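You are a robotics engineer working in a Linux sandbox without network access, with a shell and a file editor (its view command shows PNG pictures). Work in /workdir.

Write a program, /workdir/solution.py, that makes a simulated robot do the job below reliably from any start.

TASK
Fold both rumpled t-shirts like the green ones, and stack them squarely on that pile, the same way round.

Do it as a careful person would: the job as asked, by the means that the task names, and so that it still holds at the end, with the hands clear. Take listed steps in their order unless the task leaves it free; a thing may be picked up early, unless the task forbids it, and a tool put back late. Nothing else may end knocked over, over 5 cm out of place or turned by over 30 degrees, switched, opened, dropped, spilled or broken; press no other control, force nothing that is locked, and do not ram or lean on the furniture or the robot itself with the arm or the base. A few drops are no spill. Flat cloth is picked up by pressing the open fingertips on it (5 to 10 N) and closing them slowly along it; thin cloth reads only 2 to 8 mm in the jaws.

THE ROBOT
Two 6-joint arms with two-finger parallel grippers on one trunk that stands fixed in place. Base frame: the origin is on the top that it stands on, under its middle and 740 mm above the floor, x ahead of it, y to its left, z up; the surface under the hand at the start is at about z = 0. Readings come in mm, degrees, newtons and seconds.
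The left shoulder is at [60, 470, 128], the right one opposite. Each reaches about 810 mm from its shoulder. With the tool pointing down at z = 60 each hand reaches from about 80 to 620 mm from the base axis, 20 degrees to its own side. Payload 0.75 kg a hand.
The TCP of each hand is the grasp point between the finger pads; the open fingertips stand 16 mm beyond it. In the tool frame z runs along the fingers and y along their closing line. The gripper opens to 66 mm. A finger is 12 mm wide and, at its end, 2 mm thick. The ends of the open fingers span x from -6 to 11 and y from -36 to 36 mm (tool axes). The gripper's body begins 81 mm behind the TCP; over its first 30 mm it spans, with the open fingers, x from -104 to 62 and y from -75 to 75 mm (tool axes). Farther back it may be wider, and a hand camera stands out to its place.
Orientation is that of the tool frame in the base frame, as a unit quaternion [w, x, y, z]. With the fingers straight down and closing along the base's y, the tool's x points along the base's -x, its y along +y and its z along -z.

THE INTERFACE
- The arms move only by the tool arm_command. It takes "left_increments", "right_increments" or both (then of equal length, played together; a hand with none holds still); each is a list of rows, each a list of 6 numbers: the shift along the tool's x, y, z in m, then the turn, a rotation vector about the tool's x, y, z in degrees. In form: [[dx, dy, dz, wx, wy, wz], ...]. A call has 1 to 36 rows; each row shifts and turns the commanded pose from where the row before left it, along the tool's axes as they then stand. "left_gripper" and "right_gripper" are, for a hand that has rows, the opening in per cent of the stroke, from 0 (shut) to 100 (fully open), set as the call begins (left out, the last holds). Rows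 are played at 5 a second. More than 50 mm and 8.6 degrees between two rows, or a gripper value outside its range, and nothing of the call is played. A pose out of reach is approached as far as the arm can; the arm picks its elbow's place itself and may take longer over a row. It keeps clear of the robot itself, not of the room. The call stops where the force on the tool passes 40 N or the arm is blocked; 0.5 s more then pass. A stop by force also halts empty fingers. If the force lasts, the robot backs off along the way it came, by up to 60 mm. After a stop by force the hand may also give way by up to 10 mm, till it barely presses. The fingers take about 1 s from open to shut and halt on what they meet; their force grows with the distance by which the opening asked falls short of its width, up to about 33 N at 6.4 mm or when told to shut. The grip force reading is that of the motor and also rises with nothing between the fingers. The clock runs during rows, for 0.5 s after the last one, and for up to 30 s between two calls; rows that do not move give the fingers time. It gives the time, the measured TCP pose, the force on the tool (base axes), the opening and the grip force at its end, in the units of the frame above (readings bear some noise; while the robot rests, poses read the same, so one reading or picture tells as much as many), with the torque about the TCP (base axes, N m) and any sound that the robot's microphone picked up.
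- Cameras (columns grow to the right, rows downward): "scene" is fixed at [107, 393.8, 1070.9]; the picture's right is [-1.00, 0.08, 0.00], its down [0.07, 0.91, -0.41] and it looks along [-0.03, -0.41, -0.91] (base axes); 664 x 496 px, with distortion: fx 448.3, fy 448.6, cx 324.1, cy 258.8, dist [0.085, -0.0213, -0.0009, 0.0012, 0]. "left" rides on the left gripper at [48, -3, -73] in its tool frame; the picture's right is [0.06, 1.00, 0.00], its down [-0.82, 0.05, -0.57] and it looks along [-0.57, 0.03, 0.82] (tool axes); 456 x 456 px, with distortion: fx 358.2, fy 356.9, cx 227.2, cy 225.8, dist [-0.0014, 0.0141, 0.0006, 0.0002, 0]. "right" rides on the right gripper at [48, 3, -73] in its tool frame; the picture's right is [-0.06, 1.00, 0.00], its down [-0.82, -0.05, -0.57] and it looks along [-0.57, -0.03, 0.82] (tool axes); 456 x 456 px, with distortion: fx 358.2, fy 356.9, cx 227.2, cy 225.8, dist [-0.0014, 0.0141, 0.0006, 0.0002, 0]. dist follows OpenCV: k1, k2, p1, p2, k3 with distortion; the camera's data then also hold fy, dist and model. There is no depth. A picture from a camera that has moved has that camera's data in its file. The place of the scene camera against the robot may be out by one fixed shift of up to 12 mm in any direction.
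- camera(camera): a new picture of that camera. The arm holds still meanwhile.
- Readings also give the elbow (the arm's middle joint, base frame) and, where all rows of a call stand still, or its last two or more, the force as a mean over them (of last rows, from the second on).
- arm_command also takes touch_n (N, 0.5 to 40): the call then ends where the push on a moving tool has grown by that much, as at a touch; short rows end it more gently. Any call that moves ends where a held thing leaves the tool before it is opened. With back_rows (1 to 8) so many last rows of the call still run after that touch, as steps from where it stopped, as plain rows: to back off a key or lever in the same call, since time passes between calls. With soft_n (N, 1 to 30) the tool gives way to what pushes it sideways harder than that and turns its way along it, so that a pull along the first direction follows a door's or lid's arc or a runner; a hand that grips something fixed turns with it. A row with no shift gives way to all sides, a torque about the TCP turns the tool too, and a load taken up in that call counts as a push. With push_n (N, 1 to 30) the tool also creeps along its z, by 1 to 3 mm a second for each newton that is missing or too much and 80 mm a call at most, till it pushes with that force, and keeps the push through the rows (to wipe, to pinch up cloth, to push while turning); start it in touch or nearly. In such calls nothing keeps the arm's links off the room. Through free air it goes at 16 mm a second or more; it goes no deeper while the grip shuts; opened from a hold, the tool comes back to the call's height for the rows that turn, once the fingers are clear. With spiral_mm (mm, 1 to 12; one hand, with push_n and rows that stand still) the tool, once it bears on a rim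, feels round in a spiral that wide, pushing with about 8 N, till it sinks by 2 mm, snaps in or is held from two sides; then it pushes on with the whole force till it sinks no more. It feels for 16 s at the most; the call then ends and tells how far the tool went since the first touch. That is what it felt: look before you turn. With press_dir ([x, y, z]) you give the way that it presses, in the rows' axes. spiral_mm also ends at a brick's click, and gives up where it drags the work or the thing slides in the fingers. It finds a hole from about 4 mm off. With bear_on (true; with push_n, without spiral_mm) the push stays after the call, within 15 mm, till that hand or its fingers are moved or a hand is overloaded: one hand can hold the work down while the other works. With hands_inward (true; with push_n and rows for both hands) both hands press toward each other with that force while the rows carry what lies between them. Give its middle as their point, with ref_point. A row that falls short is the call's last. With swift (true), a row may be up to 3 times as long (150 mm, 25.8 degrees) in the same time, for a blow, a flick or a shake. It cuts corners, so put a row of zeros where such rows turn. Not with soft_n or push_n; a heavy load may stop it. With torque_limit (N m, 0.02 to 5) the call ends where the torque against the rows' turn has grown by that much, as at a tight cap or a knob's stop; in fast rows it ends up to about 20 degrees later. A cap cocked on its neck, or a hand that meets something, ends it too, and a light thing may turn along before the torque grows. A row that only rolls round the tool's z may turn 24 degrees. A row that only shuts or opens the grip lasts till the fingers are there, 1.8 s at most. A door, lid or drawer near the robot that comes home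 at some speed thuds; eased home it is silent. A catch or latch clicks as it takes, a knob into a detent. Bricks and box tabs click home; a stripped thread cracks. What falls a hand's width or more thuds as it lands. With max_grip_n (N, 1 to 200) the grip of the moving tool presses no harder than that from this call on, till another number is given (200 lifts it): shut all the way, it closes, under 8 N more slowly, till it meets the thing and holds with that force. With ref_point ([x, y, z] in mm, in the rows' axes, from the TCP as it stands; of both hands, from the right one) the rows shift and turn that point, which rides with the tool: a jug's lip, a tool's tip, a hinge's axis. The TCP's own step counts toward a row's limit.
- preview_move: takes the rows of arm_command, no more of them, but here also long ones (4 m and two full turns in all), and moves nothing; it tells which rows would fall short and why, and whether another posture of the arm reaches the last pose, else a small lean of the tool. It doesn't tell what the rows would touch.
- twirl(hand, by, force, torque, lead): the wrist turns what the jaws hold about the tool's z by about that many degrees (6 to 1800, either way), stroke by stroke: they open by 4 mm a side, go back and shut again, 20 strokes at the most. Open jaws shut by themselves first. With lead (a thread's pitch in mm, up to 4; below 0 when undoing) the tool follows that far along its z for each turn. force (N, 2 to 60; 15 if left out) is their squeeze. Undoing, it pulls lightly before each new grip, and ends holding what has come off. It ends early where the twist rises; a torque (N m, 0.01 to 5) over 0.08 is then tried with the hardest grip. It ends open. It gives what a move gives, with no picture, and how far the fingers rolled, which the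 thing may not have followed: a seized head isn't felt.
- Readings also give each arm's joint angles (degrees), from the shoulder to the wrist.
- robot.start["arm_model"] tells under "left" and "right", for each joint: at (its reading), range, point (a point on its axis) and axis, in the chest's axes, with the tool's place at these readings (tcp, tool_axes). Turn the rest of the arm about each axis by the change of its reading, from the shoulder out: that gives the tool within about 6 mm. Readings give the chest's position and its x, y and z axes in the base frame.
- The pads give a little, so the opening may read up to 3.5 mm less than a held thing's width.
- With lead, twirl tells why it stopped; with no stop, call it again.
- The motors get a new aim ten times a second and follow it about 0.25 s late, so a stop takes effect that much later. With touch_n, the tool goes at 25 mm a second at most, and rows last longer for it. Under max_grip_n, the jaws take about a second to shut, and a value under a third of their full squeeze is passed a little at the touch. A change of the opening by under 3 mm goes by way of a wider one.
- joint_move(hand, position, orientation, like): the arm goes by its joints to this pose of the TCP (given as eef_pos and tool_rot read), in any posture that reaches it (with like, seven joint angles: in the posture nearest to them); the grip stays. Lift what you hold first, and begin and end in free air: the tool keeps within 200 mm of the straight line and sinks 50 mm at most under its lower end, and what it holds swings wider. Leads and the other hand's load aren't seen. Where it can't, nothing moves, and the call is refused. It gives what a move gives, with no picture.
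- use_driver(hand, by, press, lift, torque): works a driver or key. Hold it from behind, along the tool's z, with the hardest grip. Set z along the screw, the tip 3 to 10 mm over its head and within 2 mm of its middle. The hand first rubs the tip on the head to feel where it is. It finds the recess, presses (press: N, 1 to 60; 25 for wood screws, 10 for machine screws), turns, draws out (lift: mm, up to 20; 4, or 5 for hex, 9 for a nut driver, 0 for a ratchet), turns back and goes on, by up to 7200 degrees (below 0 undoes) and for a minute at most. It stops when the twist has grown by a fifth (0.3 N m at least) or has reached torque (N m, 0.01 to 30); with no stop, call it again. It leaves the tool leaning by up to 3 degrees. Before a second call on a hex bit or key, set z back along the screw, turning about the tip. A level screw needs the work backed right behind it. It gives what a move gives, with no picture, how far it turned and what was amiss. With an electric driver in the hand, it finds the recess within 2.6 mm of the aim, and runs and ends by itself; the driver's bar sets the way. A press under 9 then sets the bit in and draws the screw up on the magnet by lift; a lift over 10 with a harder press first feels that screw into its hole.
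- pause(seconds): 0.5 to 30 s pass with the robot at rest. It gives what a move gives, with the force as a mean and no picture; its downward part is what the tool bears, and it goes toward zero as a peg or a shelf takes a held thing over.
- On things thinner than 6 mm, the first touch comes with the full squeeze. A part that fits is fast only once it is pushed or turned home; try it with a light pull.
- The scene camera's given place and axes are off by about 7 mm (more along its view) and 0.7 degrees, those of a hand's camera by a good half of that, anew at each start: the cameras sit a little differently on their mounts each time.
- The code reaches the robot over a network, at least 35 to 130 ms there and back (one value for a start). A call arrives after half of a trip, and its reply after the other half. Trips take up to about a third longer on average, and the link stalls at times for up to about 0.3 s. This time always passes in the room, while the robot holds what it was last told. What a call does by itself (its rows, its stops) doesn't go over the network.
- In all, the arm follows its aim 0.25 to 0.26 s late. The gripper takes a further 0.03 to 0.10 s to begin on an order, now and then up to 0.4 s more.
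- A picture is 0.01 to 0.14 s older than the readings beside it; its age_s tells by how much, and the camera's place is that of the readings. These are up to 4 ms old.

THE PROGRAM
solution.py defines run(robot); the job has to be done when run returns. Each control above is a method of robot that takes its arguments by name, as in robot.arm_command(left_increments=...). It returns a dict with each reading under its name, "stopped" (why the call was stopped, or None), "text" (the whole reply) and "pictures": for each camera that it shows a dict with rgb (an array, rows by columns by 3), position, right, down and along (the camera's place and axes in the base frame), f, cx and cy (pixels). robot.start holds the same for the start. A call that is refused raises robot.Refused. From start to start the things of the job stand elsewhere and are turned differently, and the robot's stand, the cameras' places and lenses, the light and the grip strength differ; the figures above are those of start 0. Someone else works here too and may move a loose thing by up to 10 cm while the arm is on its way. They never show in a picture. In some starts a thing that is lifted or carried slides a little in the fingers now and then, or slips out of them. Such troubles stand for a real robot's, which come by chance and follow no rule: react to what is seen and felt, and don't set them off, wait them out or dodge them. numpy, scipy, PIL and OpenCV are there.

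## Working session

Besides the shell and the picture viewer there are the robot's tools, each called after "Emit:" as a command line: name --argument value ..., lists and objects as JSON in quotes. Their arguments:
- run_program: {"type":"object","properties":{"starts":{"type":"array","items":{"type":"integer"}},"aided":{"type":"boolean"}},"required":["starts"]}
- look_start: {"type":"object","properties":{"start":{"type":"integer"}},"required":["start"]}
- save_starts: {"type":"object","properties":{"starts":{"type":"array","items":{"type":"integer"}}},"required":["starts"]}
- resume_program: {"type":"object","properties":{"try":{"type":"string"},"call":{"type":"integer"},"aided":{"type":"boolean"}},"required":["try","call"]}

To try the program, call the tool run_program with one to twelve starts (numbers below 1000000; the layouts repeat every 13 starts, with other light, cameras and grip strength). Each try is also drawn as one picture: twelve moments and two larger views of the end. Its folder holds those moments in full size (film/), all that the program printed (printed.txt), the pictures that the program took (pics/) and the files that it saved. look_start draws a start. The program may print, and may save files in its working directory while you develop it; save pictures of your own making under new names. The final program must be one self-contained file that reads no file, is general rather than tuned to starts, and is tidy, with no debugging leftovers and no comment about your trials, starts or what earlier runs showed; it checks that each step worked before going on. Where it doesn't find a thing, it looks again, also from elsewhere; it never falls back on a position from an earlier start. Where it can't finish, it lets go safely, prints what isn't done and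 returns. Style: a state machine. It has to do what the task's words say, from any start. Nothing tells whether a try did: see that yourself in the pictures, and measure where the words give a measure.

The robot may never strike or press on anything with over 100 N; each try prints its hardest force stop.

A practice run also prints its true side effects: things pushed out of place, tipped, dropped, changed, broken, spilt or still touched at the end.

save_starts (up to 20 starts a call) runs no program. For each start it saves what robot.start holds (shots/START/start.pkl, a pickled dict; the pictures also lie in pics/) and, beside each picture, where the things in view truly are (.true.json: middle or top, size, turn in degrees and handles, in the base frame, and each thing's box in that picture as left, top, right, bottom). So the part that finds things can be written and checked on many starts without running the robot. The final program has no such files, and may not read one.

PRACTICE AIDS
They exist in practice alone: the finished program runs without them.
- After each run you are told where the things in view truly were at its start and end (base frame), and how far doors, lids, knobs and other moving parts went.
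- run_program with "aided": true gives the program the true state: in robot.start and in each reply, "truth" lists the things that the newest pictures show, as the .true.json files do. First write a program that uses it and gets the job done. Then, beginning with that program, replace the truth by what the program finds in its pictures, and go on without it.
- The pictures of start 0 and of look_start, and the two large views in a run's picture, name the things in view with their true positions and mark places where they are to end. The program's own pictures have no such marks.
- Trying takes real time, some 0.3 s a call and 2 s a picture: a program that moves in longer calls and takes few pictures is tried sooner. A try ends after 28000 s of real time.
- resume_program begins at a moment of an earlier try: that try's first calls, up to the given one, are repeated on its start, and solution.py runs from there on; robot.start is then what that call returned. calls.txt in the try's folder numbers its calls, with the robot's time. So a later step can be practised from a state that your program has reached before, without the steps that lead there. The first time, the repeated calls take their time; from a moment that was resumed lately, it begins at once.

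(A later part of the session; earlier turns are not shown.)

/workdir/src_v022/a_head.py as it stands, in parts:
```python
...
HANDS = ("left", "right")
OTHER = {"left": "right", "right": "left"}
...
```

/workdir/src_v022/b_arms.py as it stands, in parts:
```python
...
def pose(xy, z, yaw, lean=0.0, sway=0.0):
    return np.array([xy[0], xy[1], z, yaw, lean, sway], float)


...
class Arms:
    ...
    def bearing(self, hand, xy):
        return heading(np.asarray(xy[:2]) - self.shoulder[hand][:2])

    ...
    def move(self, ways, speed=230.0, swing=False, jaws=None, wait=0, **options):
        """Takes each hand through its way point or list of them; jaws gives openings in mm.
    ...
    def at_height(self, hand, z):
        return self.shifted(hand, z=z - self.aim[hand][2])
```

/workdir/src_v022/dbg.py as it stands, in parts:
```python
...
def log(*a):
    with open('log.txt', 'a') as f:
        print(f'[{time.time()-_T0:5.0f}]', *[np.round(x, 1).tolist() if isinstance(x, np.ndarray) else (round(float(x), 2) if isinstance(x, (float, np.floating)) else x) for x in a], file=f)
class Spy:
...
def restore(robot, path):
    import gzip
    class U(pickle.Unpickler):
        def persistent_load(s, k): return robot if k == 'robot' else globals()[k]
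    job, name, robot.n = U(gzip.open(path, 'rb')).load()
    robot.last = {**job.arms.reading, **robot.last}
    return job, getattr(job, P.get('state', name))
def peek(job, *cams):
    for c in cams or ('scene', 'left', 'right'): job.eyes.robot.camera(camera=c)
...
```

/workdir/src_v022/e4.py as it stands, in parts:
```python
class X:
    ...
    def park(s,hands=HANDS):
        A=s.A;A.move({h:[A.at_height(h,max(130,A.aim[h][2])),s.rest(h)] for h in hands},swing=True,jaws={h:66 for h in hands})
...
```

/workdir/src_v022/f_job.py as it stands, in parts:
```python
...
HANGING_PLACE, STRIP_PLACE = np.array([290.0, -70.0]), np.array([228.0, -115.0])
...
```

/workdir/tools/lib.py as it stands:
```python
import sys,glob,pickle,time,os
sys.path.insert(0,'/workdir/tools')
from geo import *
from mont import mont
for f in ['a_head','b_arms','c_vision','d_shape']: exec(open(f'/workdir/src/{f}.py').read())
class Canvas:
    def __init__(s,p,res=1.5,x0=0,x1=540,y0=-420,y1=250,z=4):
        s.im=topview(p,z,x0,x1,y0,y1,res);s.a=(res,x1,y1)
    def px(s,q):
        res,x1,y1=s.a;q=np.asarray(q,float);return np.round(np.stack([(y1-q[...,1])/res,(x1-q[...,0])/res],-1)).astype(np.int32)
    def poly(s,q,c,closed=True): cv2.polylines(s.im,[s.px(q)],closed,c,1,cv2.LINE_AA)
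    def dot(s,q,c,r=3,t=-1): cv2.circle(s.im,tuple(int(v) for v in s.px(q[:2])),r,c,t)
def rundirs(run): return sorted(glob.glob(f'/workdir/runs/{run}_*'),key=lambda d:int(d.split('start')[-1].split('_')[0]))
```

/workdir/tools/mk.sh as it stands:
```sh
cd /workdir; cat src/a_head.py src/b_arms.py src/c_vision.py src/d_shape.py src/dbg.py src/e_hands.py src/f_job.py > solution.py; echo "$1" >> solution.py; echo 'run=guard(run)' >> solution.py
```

View /workdir/pics/m1.png

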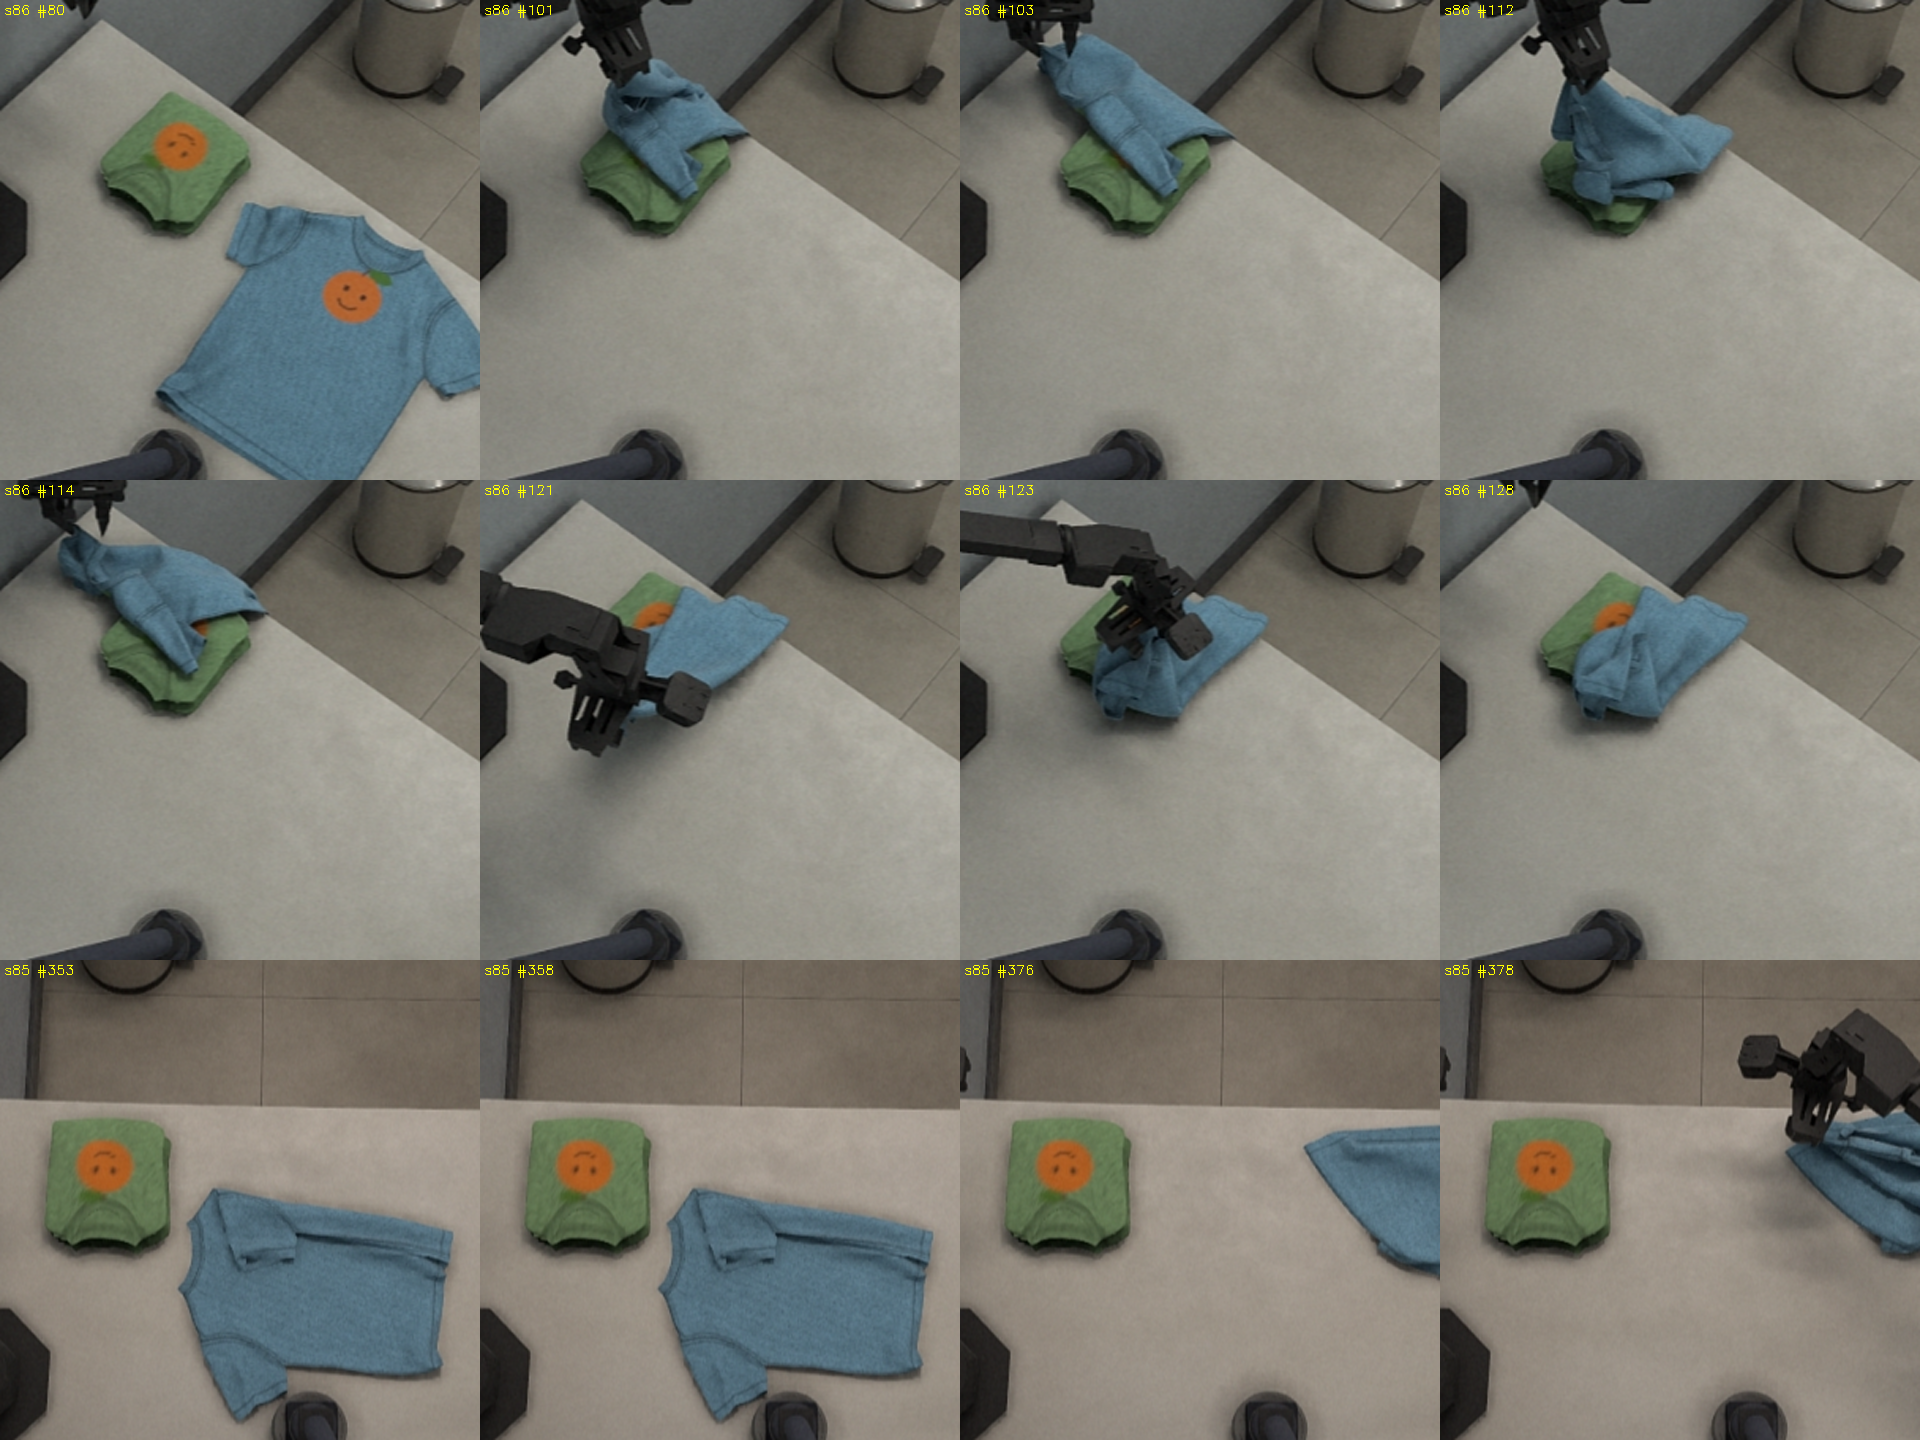

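```bash
cd /workdir; awk '/#80 /,/#100 /' runs/022_start86/log.txt | grep -v resync | cut -c1-150; awk '/#368 /,/#378 /' runs/022_start85/log.txt | grep -v resync | cut -c1-150; cat tools/raw.py
```

```text
[  887]    #80 pic scene
[  887] look 117884.0 0.0
[  887] open? 0.96 [87.3, -59.6] 5.51 print 4208.0 collar 39.07 widths [284.0, 281.8, 286.0] lengths [392.7, 387.4] sleeves [61.0, 82.9]
[  887] STATE spread
[  888] spread hold 130.0 95.51 -5.0 [232.0, -192.9]
[  888] pinch {'left': [403.0, 95.0, 22.0, -84.0, -2.0, -2.0], 'right': [426.0, -167.0, 22.0, 96.0, -2.0, 2.0]} 31.32
[  891]    #81 t=138.4 l n=12 p=[411.5, 94.1, 51.3] F=[0.0, 0.5, 1.5] o=34.4 ff=0.1 swift=True left_gripper=52 right_gripper=52 
[  891]    #81 t=138.4 r n=12 p=[430.1, -165.8, 47.5] F=[1.4, 1.0, 1.8] o=34.0 ff=0.1 swift=True left_gripper=52 right_gripper=52 
[  892]    #82 pic scene
[  893]    #83 pic left
[  894] match left [410.9, 96.2] guess [-10.6, -7.3] got [-10.6, -13.3] 0.99
[  894]    #84 pic right
[  895] match right [429.5, -168.0] guess [-12.5, -11.8] got [-12.5, -11.8] 0.99
[  897]    #85 t=140.0 l n=2 p=[406.9, 89.0, 27.0] F=[0.1, -1.0, 0.1] o=34.4 ff=0.0  
[  897]    #85 t=140.0 r n=2 p=[426.5, -166.8, 27.2] F=[0.0, 0.9, 0.9] o=34.0 ff=0.0  
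[  908]    #86 t=141.6 l n=5 p=[405.0, 86.7, 16.2] F=[-1.2, 2.6, 10.8] o=33.8 ff=0.0 push_n=6 
[  908]    #86 t=141.6 r n=5 p=[427.8, -165.4, 18.9] F=[0.4, -1.1, 12.8] o=34.4 ff=0.9 push_n=6 
[  908] contact left miss [-0.7, 0.5] z -0.67 F 10.8
[  908] contact right miss [-1.3, -0.8] z 2.02 F 12.8
[  919]    #87 t=143.0 l n=4 p=[405.2, 84.0, 16.1] F=[1.8, -0.5, 11.4] o=2.3 ff=32.8 left_gripper=0 right_gripper=0 
[  919]    #87 t=143.0 r n=4 p=[427.0, -162.2, 18.5] F=[1.3, 0.9, 12.7] o=2.5 ff=32.8 left_gripper=0 right_gripper=0 
[  919] pinched left miss [-18.0, 1.7] 0.1 2.3
[  919] pinched right miss [-17.6, -5.8] 2.49 2.5
[  966]    #88 t=148.1 l n=21 p=[355.8, -147.0, 358.2] F=[-1.3, 3.0, -0.6] o=2.2 ff=33.1  
[  966]    #88 t=148.1 r n=21 p=[132.9, -139.8, 375.0] F=[0.9, 2.2, 2.2] o=2.3 ff=33.4  
[  981]    #89 t=149.9 l n=6 p=[333.2, -231.2, 341.8] F=[-3.3, 7.8, -2.2] o=2.2 ff=32.6  
[  981]    #89 t=149.9 r n=6 p=[96.3, -219.9, 366.8] F=[1.7, 2.8, 2.3] o=2.3 ff=32.7  
[  981]    traced {'left': [4, -2, 3, 1, -58, 0], 'right': [-2, -2, -3, 1, 22, 0]}
[  994]    #90 t=151.5 l n=5 p=[342.1, -168.2, 246.2] F=[2.0, -7.5, 1.2] o=2.2 ff=32.2  
[  994]    #90 t=151.5 r n=5 p=[98.7, -160.2, 269.4] F=[0.5, 1.2, 0.6] o=2.3 ff=32.8  
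[  994]    traced {'left': [-3, 3, 12, 0, -25, 0], 'right': [-1, 6, -1, 0, 13, 0]}
[ 1015]    #91 t=153.8 l n=8 p=[372.2, 57.9, 158.0] F=[2.9, -4.7, 0.5] o=2.2 ff=32.6  
[ 1015]    #91 t=153.8 r n=8 p=[123.2, 63.2, 142.0] F=[0.0, -4.3, -0.6] o=2.3 ff=32.6  
[ 1015]    traced {'left': [-5, -6, -13, -1, 0, 0], 'right': [1, 4, 5, 0, 1, 0]}
[ 1026]    #92 t=154.9 l n=3 p=[374.9, 91.6, 85.3] F=[1.3, -0.7, 1.5] o=2.2 ff=32.7  
[ 1026]    #92 t=154.9 r n=3 p=[129.8, 107.0, 71.6] F=[-1.1, -4.3, -0.4] o=2.3 ff=33.3  
[ 1026]    traced {'left': [-2, 0, -14, 0, -2, 0], 'right': [-1, 1, 1, 0, 0, 0]}
[ 1035]    #93 t=155.9 l n=2 p=[377.1, 105.2, 26.8] F=[0.3, 0.0, 1.1] o=2.2 ff=32.8  
[ 1035]    #93 t=155.9 r n=2 p=[131.2, 122.0, 28.2] F=[-0.4, -4.4, 1.0] o=2.3 ff=33.0  
[ 1035]    traced {'left': [-2, 0, -1, 0, 0, 0], 'right': [0, 0, -1, 0, 0, 0]}
[ 1048]    #94 t=157.4 l n=1 p=[376.8, 105.5, 25.8] F=[-0.3, -0.2, 1.4] o=22.1 ff=0.1 left_gripper=33 right_gripper=33 
[ 1048]    #94 t=157.4 r n=1 p=[131.3, 122.5, 28.1] F=[0.9, -0.1, 0.5] o=22.3 ff=0.1 left_gripper=33 right_gripper=33 
[ 1055]    #95 t=158.2 l n=1 p=[376.2, 121.3, 18.0] F=[3.3, -3.4, 2.4] o=22.3 ff=0.5  
[ 1055]    #95 t=158.2 r n=1 p=[133.0, 139.2, 27.6] F=[-0.3, -5.3, 1.1] o=22.3 ff=0.3  
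[ 1055]    traced {'left': [3, 0, 9, 0, 1, 0], 'right': [0, -1, 1, 0, 0, 0]}
[ 1062]    #96 t=159.0 l n=1 p=[385.2, 139.1, 20.6] F=[4.1, -3.9, -1.5] o=22.1 ff=0.0  
[ 1062]    #96 t=159.0 r n=1 p=[134.7, 153.8, 28.3] F=[-0.1, -6.5, 1.4] o=22.3 ff=0.0  
[ 1062]    traced {'left': [-5, -2, 6, 0, 1, -1], 'right': [-1, 0, 0, 0, 0, 0]}
[ 1071]    #97 t=159.9 l n=2 p=[383.3, 145.5, 91.3] F=[-0.1, 0.3, -3.8] o=22.1 ff=0.0  
[ 1071]    #97 t=159.9 r n=2 p=[133.2, 160.3, 82.5] F=[0.3, 0.6, -1.9] o=22.3 ff=0.0  
[ 1071] STATE assess
[ 1116]    #98 t=164.1 l n=17 p=[383.6, 469.3, 208.5] F=[2.7, -0.9, 1.5] o=22.1 ff=0.0 swift=True 
[ 1116]    #98 t=164.1 r n=17 p=[386.5, -470.6, 205.3] F=[2.9, 0.4, 0.9] o=22.3 ff=0.1 swift=True 
[ 1118]    #99 pic scene
[ 1118] look 44248.0 0.18
[ 1135]    #100 t=165.8 l n=4 p=[349.0, 335.1, 209.1] F=[2.6, -1.7, -0.8] o=22.1 ff=0.1 swift=True 
[ 3443]    #368 t=511.2 l n=15 p=[270.7, 91.6, 347.8] F=[-1.5, -9.5, -3.3] o=2.7 ff=32.9  
[ 3443]    #368 t=511.2 r n=15 p=[287.2, -248.1, 345.7] F=[-0.2, 14.0, -2.8] o=2.5 ff=32.6  
[ 3450]    #369 t=512.3 l n=7 p=[261.1, 84.4, 345.9] F=[-1.1, -5.6, -3.0] o=2.7 ff=33.1 touch_n=7 STOP stopped in row 3 (left hand): the force on the 
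[ 3450]    #369 t=512.3 r n=7 p=[280.4, -241.5, 347.4] F=[0.0, 6.0, 0.0] o=2.2 ff=33.2 touch_n=7 STOP stopped in row 3 (left hand): the force on the t
[ 3450] stretched 390 312.6
[ 3489]    #370 t=517.1 l n=20 p=[127.4, 81.3, 23.0] F=[1.5, -3.6, 6.6] o=2.5 ff=33.2  
[ 3489]    #370 t=517.1 r n=20 p=[136.7, -201.7, 23.7] F=[0.8, 3.0, 0.4] o=1.9 ff=33.3  
[ 3501]    #371 t=518.1 l n=1 p=[122.6, 81.6, 22.2] F=[-0.5, -2.4, 5.0] o=22.3 ff=0.1 left_gripper=33 right_gripper=33 
[ 3501]    #371 t=518.1 r n=1 p=[135.3, -204.1, 22.2] F=[0.6, 0.7, -1.4] o=21.9 ff=0.0 left_gripper=33 right_gripper=33 
[ 3510]    #372 t=519.0 l n=1 p=[123.4, 90.2, 22.3] F=[1.0, -5.1, 4.9] o=22.3 ff=0.0  
[ 3510]    #372 t=519.0 r n=1 p=[133.4, -210.9, 22.9] F=[0.3, 3.7, -1.2] o=21.9 ff=0.0  
[ 3510]    traced {'left': [0, 2, 1, 0, 0, 0], 'right': [0, -1, 1, 0, 0, 0]}
[ 3518]    #373 t=519.8 l n=1 p=[121.3, 104.2, 20.7] F=[0.0, -1.6, 3.3] o=22.5 ff=0.0  
[ 3518]    #373 t=519.8 r n=1 p=[129.9, -221.4, 23.8] F=[0.0, 2.6, -1.3] o=21.9 ff=0.0  
[ 3518]    traced {'left': [-1, -2, 2, 0, 0, 0], 'right': [-1, -1, 0, 0, 0, 0]}
[ 3529]    #374 t=521.1 l n=3 p=[120.7, 116.3, 88.0] F=[-0.1, -0.4, -2.1] o=22.5 ff=0.0  
[ 3529]    #374 t=521.1 r n=3 p=[129.4, -227.2, 96.3] F=[-0.3, -1.3, -1.3] o=21.9 ff=0.0  
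[ 3529] STATE assess
[ 3568]    #375 t=526.0 l n=21 p=[382.2, 449.9, 197.9] F=[-0.4, 0.1, -2.2] o=22.5 ff=0.1 swift=True 
[ 3568]    #375 t=526.0 r n=21 p=[377.3, -441.9, 200.7] F=[-4.0, 0.2, -1.9] o=21.9 ff=0.0 swift=True 
[ 3570]    #376 pic scene
[ 3570] look 71132.0 0.03
[ 3570] open? 0.55 [281.3, -398.3] 68.13 print 0.0 collar 131.93 widths [232.9, 222.1, 221.4] lengths [213.6, 322.6] sleeves [-17.3, 55.3]
[ 3570] STATE open_out
[ 3571] lie 0.78 hems [None, [442.0, -486.0]] [[408.0, -38.0], None]
[ 3571] STATE unfurl
[ 3572] pinch {'right': [425.0, -67.0, 22.0, 75.0, 0.0, 0.0]} 295.68
[ 3616]    #377 t=530.8 r n=11 p=[430.2, -63.4, 69.0] F=[0.5, 0.7, 2.6] o=43.9 ff=0.1 swift=True right_gripper=67 
[ 3618]    #378 pic scene
# raw.py out cols size run_start:n,n,... ; scene pictures are cropped round the given 3-D point (env C) with half size R
exec(open('/workdir/tools/lib.py').read())
cols,size=int(sys.argv[1]),int(sys.argv[2]);C=np.array(eval(os.environ.get('C','300,120,80')),float);R=float(os.environ.get('R',330));ims=[];lab=[]
for a in sys.argv[3:]:
    d,ns=a.split(':');run,st=d.split('_')
    for n in ns.split(','):
        f=glob.glob(f'/workdir/runs/{run}_start{st}*/rec/{int(n):03d}_*.pkl');f=[x for x in f if x.split('start')[1].split('/')[0].split('_')[0]==st][0];cam=f.split('_')[-1][:-4];p=pickle.load(open(f,'rb'))['pictures'][cam];im=p['rgb'][:,:,::-1].copy()
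        if cam=='scene':
            c=project(p,C);r=int(R*p['f']/((C-p['position'])@p['along']));im=cv2.getRectSubPix(im,(2*r,2*r),(float(c[0]),float(c[1])))
        ims.append(cv2.resize(im,(size,size),interpolation=cv2.INTER_CUBIC));lab.append(f's{st} #{n}')
mont(ims,'/workdir/pics/m1.png',cols,1,lab)
```

```bash
cd /workdir; C=380,430,130 R=190 python tools/raw.py 4 480 022_86:99,104,108,119; cp pics/m1.png /tmp/a.png; C=380,-300,100 R=300 python tools/raw.py 4 480 022_85:376,378,379,383; python -c "
import cv2,numpy as np
cv2.imwrite('pics/m1.png',np.vstack([cv2.imread('/tmp/a.png'),cv2.imread('pics/m1.png')]))"; grep -c "has been moved" runs/0{19,20,21}*/log.txt | grep -v ":0"
```

```text
runs/019_start51/log.txt:1
runs/020_start63/log.txt:1
runs/020_start70/log.txt:1
runs/021_start79/log.txt:1
```

View /workdir/pics/m1.png

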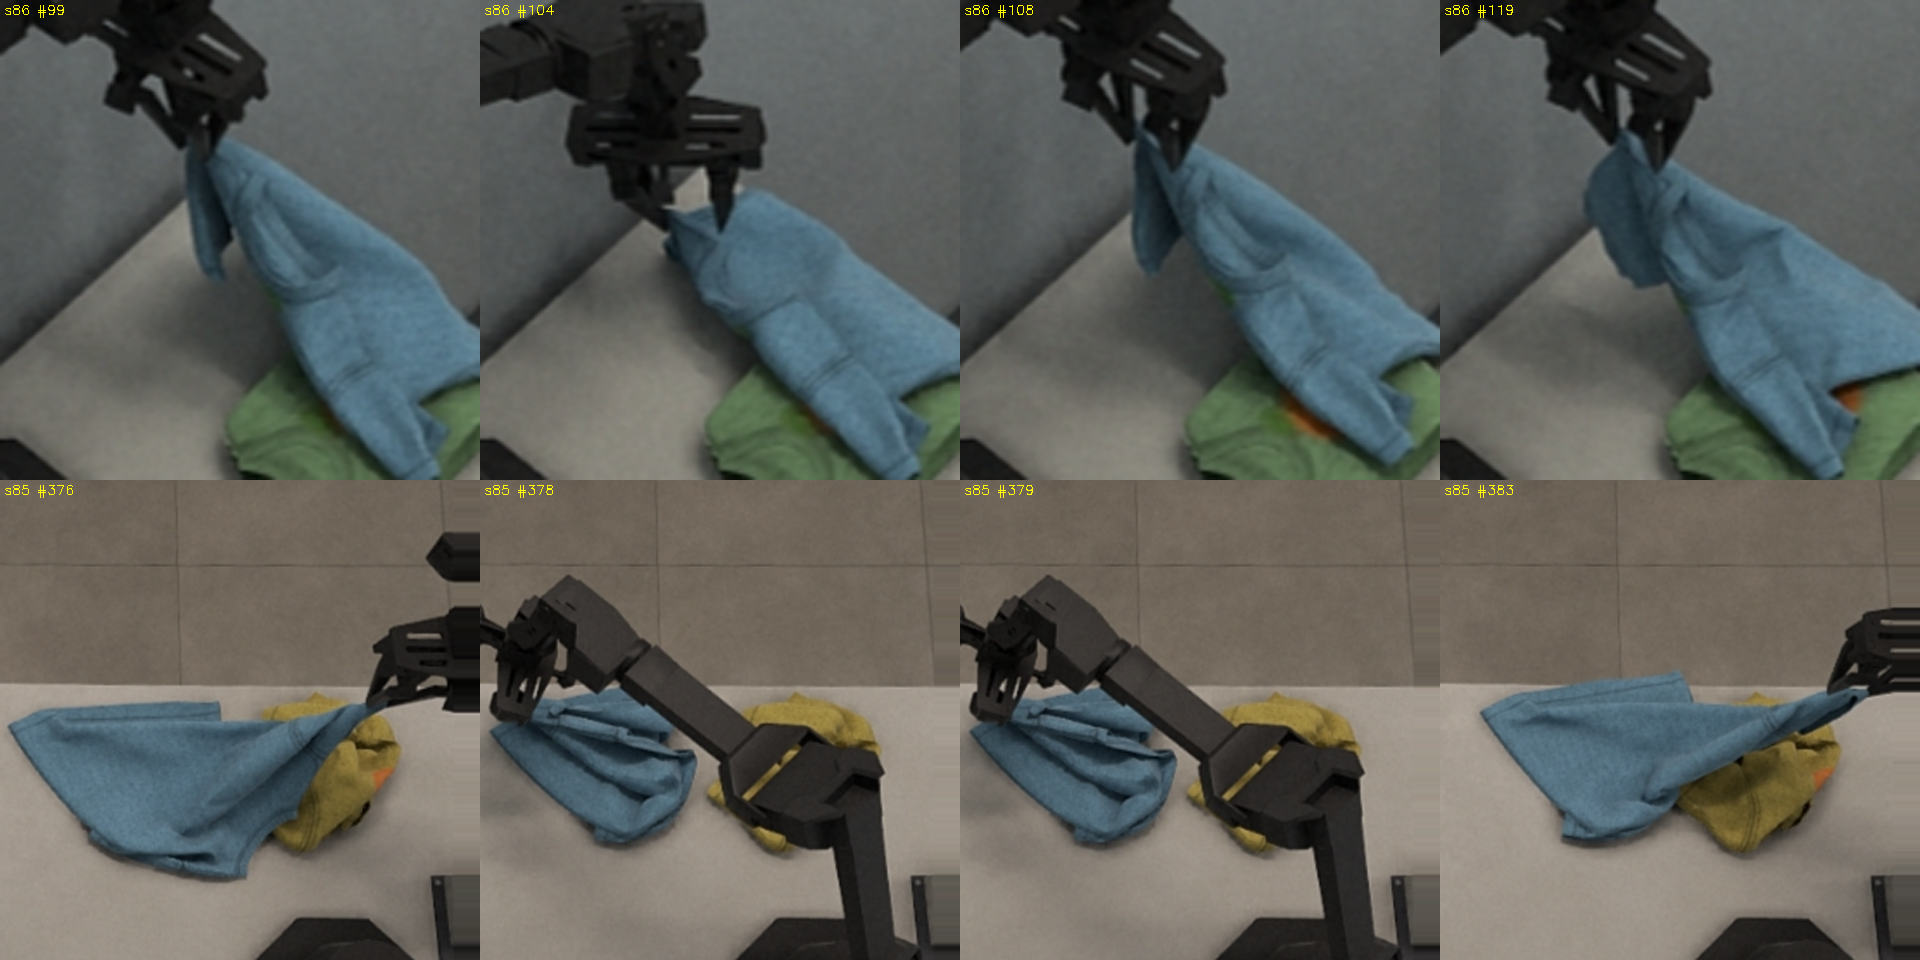

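```bash
cd /workdir; for d in 019_start51 020_start63 020_start70 021_start79; do echo == $d; grep -B14 -A3 "has been moved" runs/$d/log.txt | grep "STATE\|pic\|look\|open?" | cut -c8-70 | tr '\n' '|'; echo; done; awk '/#383 /,/#400 /' runs/022_start85/log.txt | grep "pic\|pinch" | cut -c1-100;  awk '/#126 /,/#140 /' runs/022_start86/log.txt | grep "pic\|pinch" | cut -c1-100
```

```text
== 019_start51
 look 45576.0 0.15|    #55 pic scene| look 31376.0 0.0|    #57 pic right| STATE unfurl|    #59 pic scene| STATE recover|    #60 pic scene|
== 020_start63
    #37 pic scene|    #39 pic scene| STATE recover|    #40 pic scene|
== 020_start70
 STATE assess|    #96 pic scene| look 73440.0 0.08| STATE unfurl|    #98 pic scene| STATE recover|    #99 pic scene|
== 021_start79
 STATE assess|    #107 pic scene| look 38072.0 0.04| STATE unfurl|    #109 pic scene| STATE recover|    #110 pic scene|
[ 3654]    #383 pic scene
[ 3656] pinch {'right': [444.0, -112.0, 22.0, 79.0, 0.0, 0.0]} 320.73
[ 3699]    #385 pic scene
[ 3702]    #386 pic right
[ 3745] pinched right miss [18.3, -3.2] -0.21 2.2
[ 3819]    #392 pic scene
[ 3819] pinch {'left': [181.0, 36.0, 22.0, -109.0, 0.0, 0.0]} 92.51
[ 3850]    #394 pic scene
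[ 3853]    #395 pic left
[ 3927] pinched left miss [19.8, -6.2] 1.99 3.9
[ 1467]    #128 pic scene
[ 1469]    #129 pic scene
[ 1469] pinch {'left': [358.0, 262.0, 57.0, -35.0, 0.0, 0.0]} 344.19
[ 1474]    #131 pic scene
[ 1475]    #132 pic left
[ 1542] pinched left miss [18.0, -1.9] 44.89 4.3
[ 1665]    #139 pic scene
[ 1665] pinch {'right': [244.0, 107.0, 22.0, 93.0, 19.0, 7.0]} 154.61
```

```bash
cd /workdir; C=280,0,60 R=560 python tools/raw.py 4 480 019_51:55,59 020_63:37,39 020_70:96,98 021_79:107,109 022_85:385,386,392,394
```

```text
(no output)
```

View /workdir/pics/m1.png

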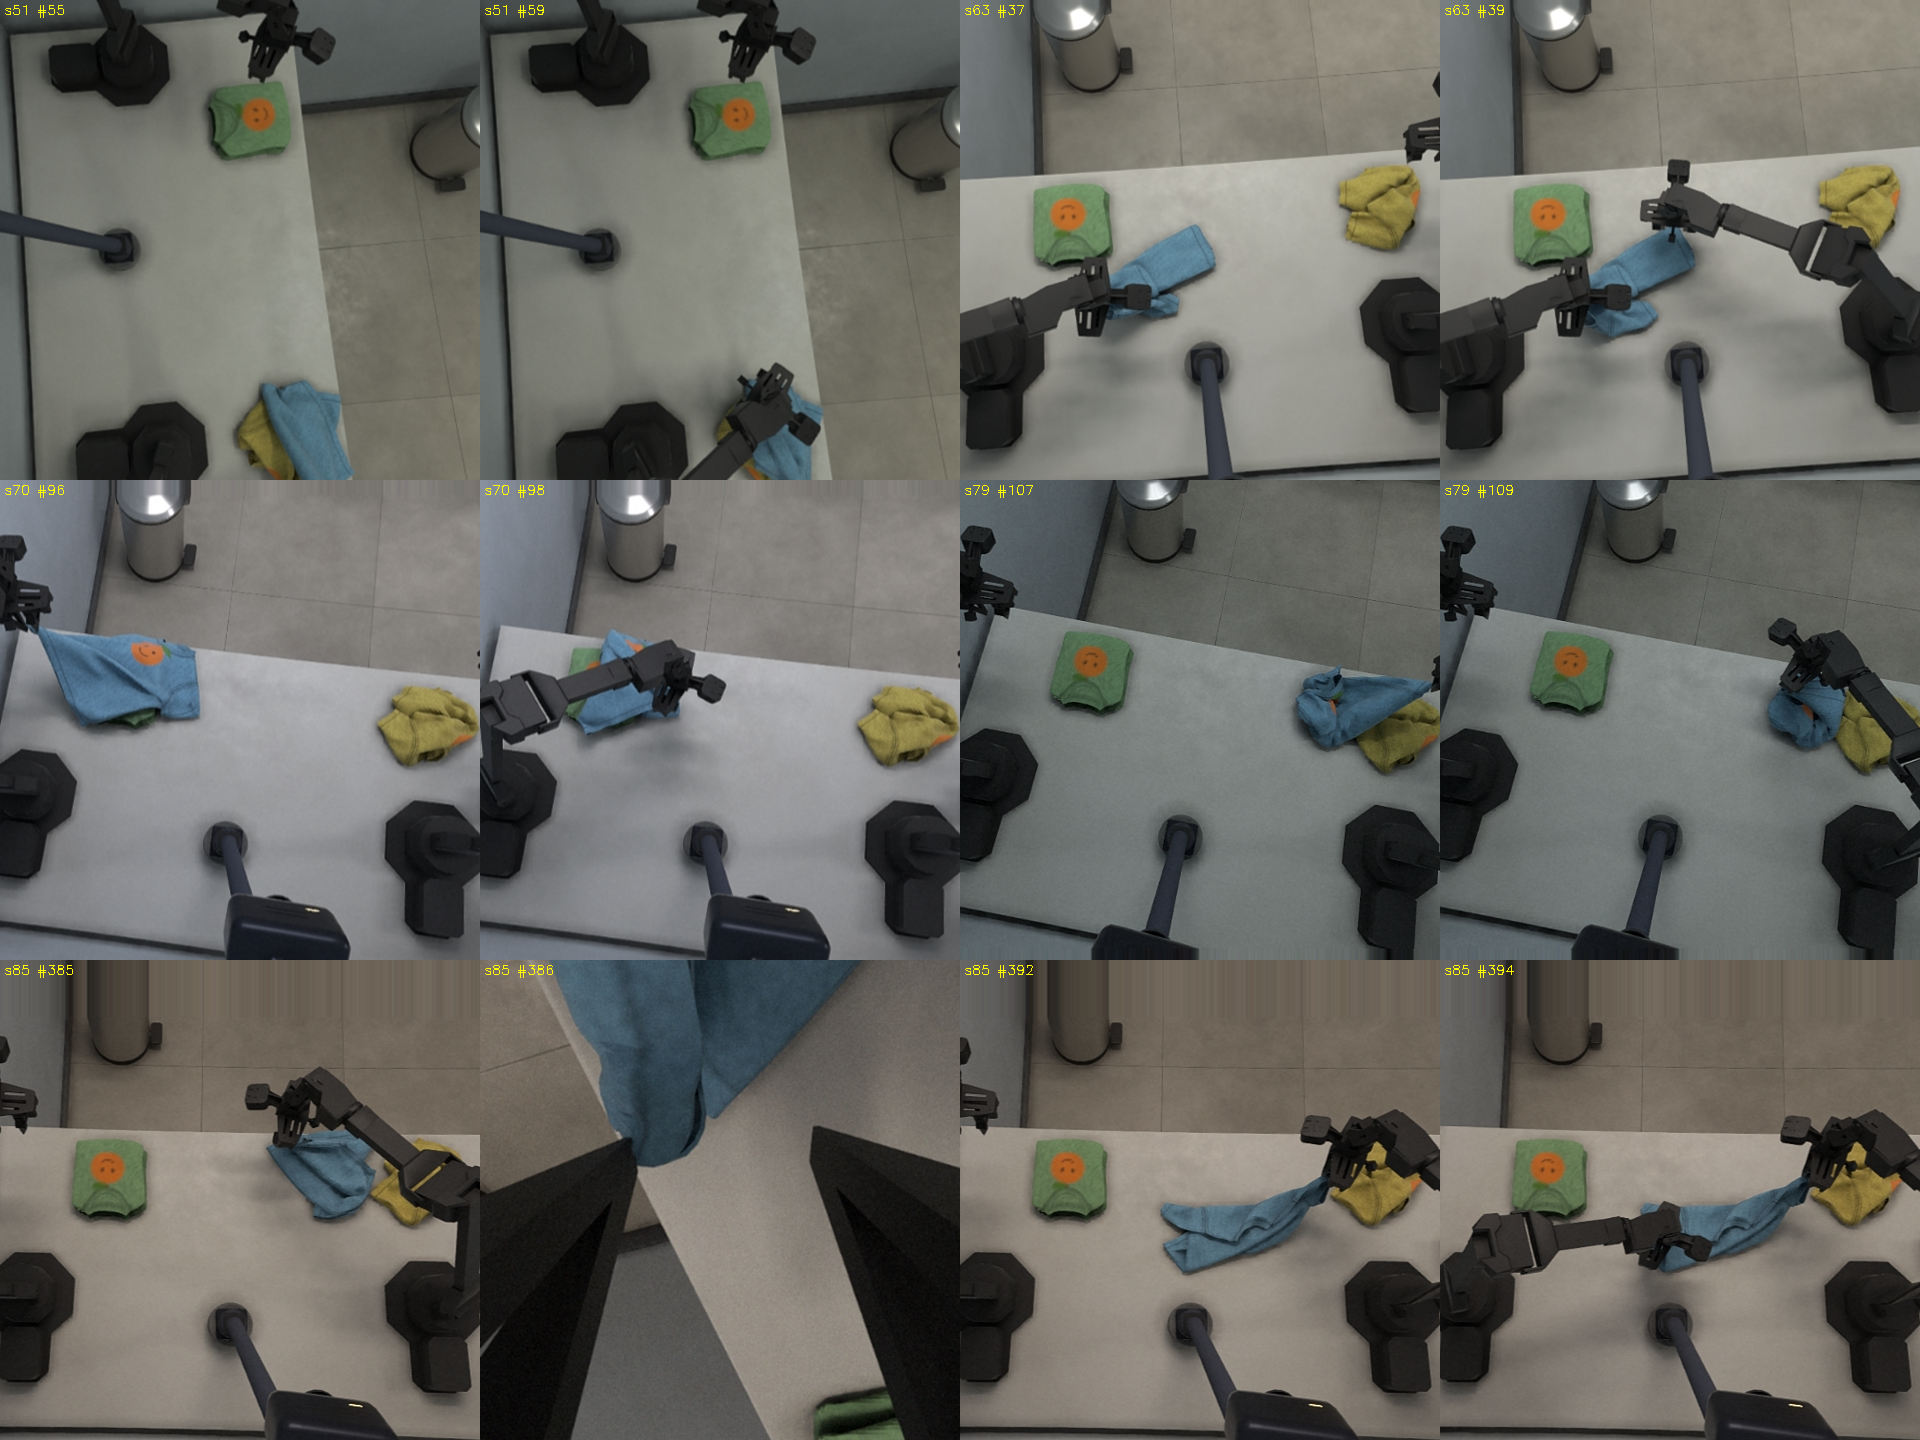

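```bash
cd /workdir; ls runs/022_start86/rec | grep state_09; cat > src/x2.py <<'E'
def run(robot):
    robot = Spy(robot)
    job, state = restore(robot, PATH)
    arms, hands = job.arms, job.hands
    def pk(tag): log('PEEK', tag); peek(job, H, 'scene')
    peek(job, OTHER[H]); pk('start')
    arms.move({h: arms.at_height(h, 180.0) for h in HANDS}, wait=1); peek(job, OTHER[H]); pk('up')
    hands.park([HANGING_PLACE], [OTHER[H]])
    arms.move({H: arms.aim[H]}, jaws={H: 66}); pk('open')
    arms.move({H: arms.aim[H]}, jaws={H: 0}); arms.move({H: arms.aim[H]}, jaws={H: 66}); pk('shutopen')
    p = pose(HANGING_PLACE, 250.0, arms.bearing(H, HANGING_PLACE))
    arms.move({H: p}, wait=1); pk('middle')
    arms.move({H: [p + [0, 0, z, 0, 0, 0] for z in (-140, -140, 0, 0) * 3]}, speed=740, swift=True, wait=2); pk('flick')
    arms.move({H: [p + [0, 0, 0, a, 0, 0] for a in (90, -90, 0)]}, speed=740, swift=True, wait=2); pk('twist')
    arms.move({H: p + [0, 0, 200, 0, 0, 0]}, wait=5); pk('high')
E
sh tools/mk.sh "$(cat src/x2.py)
H='left';PATH='/workdir/runs/022_start86/rec/state_097.gz'"
```

```text
state_097.gz
```

Emit:
resume_program --try "022_start86" --call 97

```text
start 86: the program ran to its end; ended at 185 s after 27 calls; force stops 0; side effects: tee blue is still touched; picture: runs/023_start86/film.png
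truly, at the start (base frame, mm): yellow t-shirt middle [277.0, -397.0, 22.0], its own corners (two of the hem, then the upper outer ends) [[314.0, -388.0, 6.0], [328.0, -405.0, 2.0], [274.0, -341.0, 3.0], [330.0, -466.0, 1.0]], the middle of its top edge [231.0, -400.0, 4.0], 25% lying open; blue t-shirt middle [83.0, 235.0, 22.0], its own corners (two of the hem, then the upper outer ends) [[169.0, 243.0, 2.0], [88.0, 319.0, 1.0], [29.0, 305.0, 1.0], [185.0, 170.0, 1.0]], the middle of its top edge [22.0, 237.0, 2.0], 26% lying open; folded green t-shirt middle [350.0, 294.0, 30.0], turned 91.0 degrees; folded green t-shirt middle [344.0, 289.0, 10.0], turned 89.0 degrees; red plug middle [292.0, -698.0, 7.0], turned 0.0 degrees; grey plug middle [433.0, -705.0, 6.0], turned 0.0 degrees; black plug middle [339.0, -740.0, 6.0], turned 0.0 degrees; blue plug middle [386.0, -730.0, 7.0], turned 0.0 degrees
truly, at the end (base frame, mm): yellow t-shirt middle [358.0, -463.0, 21.0], its own corners (two of the hem, then the upper outer ends) [[385.0, -447.0, 11.0], [396.0, -464.0, 2.0], [354.0, -390.0, 3.0], [398.0, -516.0, 1.0]], the middle of its top edge [294.0, -456.0, 4.0], 26% lying open; blue t-shirt middle [328.0, -67.0, 210.0], its own corners (two of the hem, then the upper outer ends) [[381.0, -11.0, 77.0], [283.0, -115.0, 2.0], [304.0, -4.0, 95.0], [319.0, -73.0, 324.0]], the middle of its top edge [290.0, -17.0, 331.0], 14% lying open; grey plug middle [433.0, -705.0, 6.0], turned 0.0 degrees; red plug middle [292.0, -698.0, 7.0], turned 0.0 degrees; blue plug middle [386.0, -730.0, 7.0], turned 0.0 degrees; black plug middle [339.0, -740.0, 6.0], turned 0.0 degrees
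```

```bash
cd /workdir; N=$(grep -oP '#\K\d+(?= pic)' runs/023_start86/log.txt | tr '\n' ',' | sed 's/,$//'); C=300,0,150 R=300 python tools/raw.py 6 320 023_86:$N; grep -v "pic" runs/023_start86/log.txt | cut -c1-130
```

```text
[ 1630] PEEK start
[ 1652]    #101 t=161.4 l n=3 p=[384.3, 143.9, 177.6] F=[0.0, 0.3, -2.7] o=22.1 ff=0.1  
[ 1652]    #101 t=161.4 r n=3 p=[132.1, 162.2, 160.5] F=[0.1, 6.5, 0.8] o=22.3 ff=0.0  
[ 1654] PEEK up
[ 1695]    #105 t=164.7 r n=12 p=[386.1, -470.9, 206.1] F=[3.2, 0.0, 0.4] o=22.3 ff=0.0 swift=True 
[ 1695]    resync right [-4.2, 0.9, 9.9, -0.0, 0.1, -0.1]
[ 1709]    #106 t=166.0 l n=1 p=[384.2, 143.9, 180.2] F=[-0.3, 0.5, -3.0] o=65.7 ff=0.1 left_gripper=100 
[ 1709] PEEK open
[ 1735]    #109 t=168.0 l n=1 p=[383.9, 142.6, 180.4] F=[1.8, -2.3, -0.2] o=2.0 ff=32.9 left_gripper=0 
[ 1753]    #110 t=169.6 l n=1 p=[383.7, 142.5, 180.7] F=[1.6, -3.1, 0.6] o=66.1 ff=0.1 left_gripper=100 
[ 1753] PEEK shutopen
[ 1806]    #113 t=173.9 l n=18 p=[291.3, -65.8, 237.2] F=[0.4, 0.7, -1.0] o=66.1 ff=0.1  
[ 1806] PEEK middle
[ 1871]    #116 t=177.6 l n=14 p=[292.1, -68.8, 239.6] F=[0.7, -2.7, 0.8] o=66.1 ff=0.1 swift=True 
[ 1871] PEEK flick
[ 1925]    #119 t=182.0 l n=18 p=[290.7, -67.1, 239.8] F=[2.3, -3.6, 0.7] o=66.1 ff=0.1 swift=True 
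[ 1925] PEEK twist
[ 1958]    #122 t=184.7 l n=10 p=[286.0, -66.2, 431.8] F=[1.8, -2.9, 2.1] o=66.1 ff=0.1  
[ 1958] PEEK high
```

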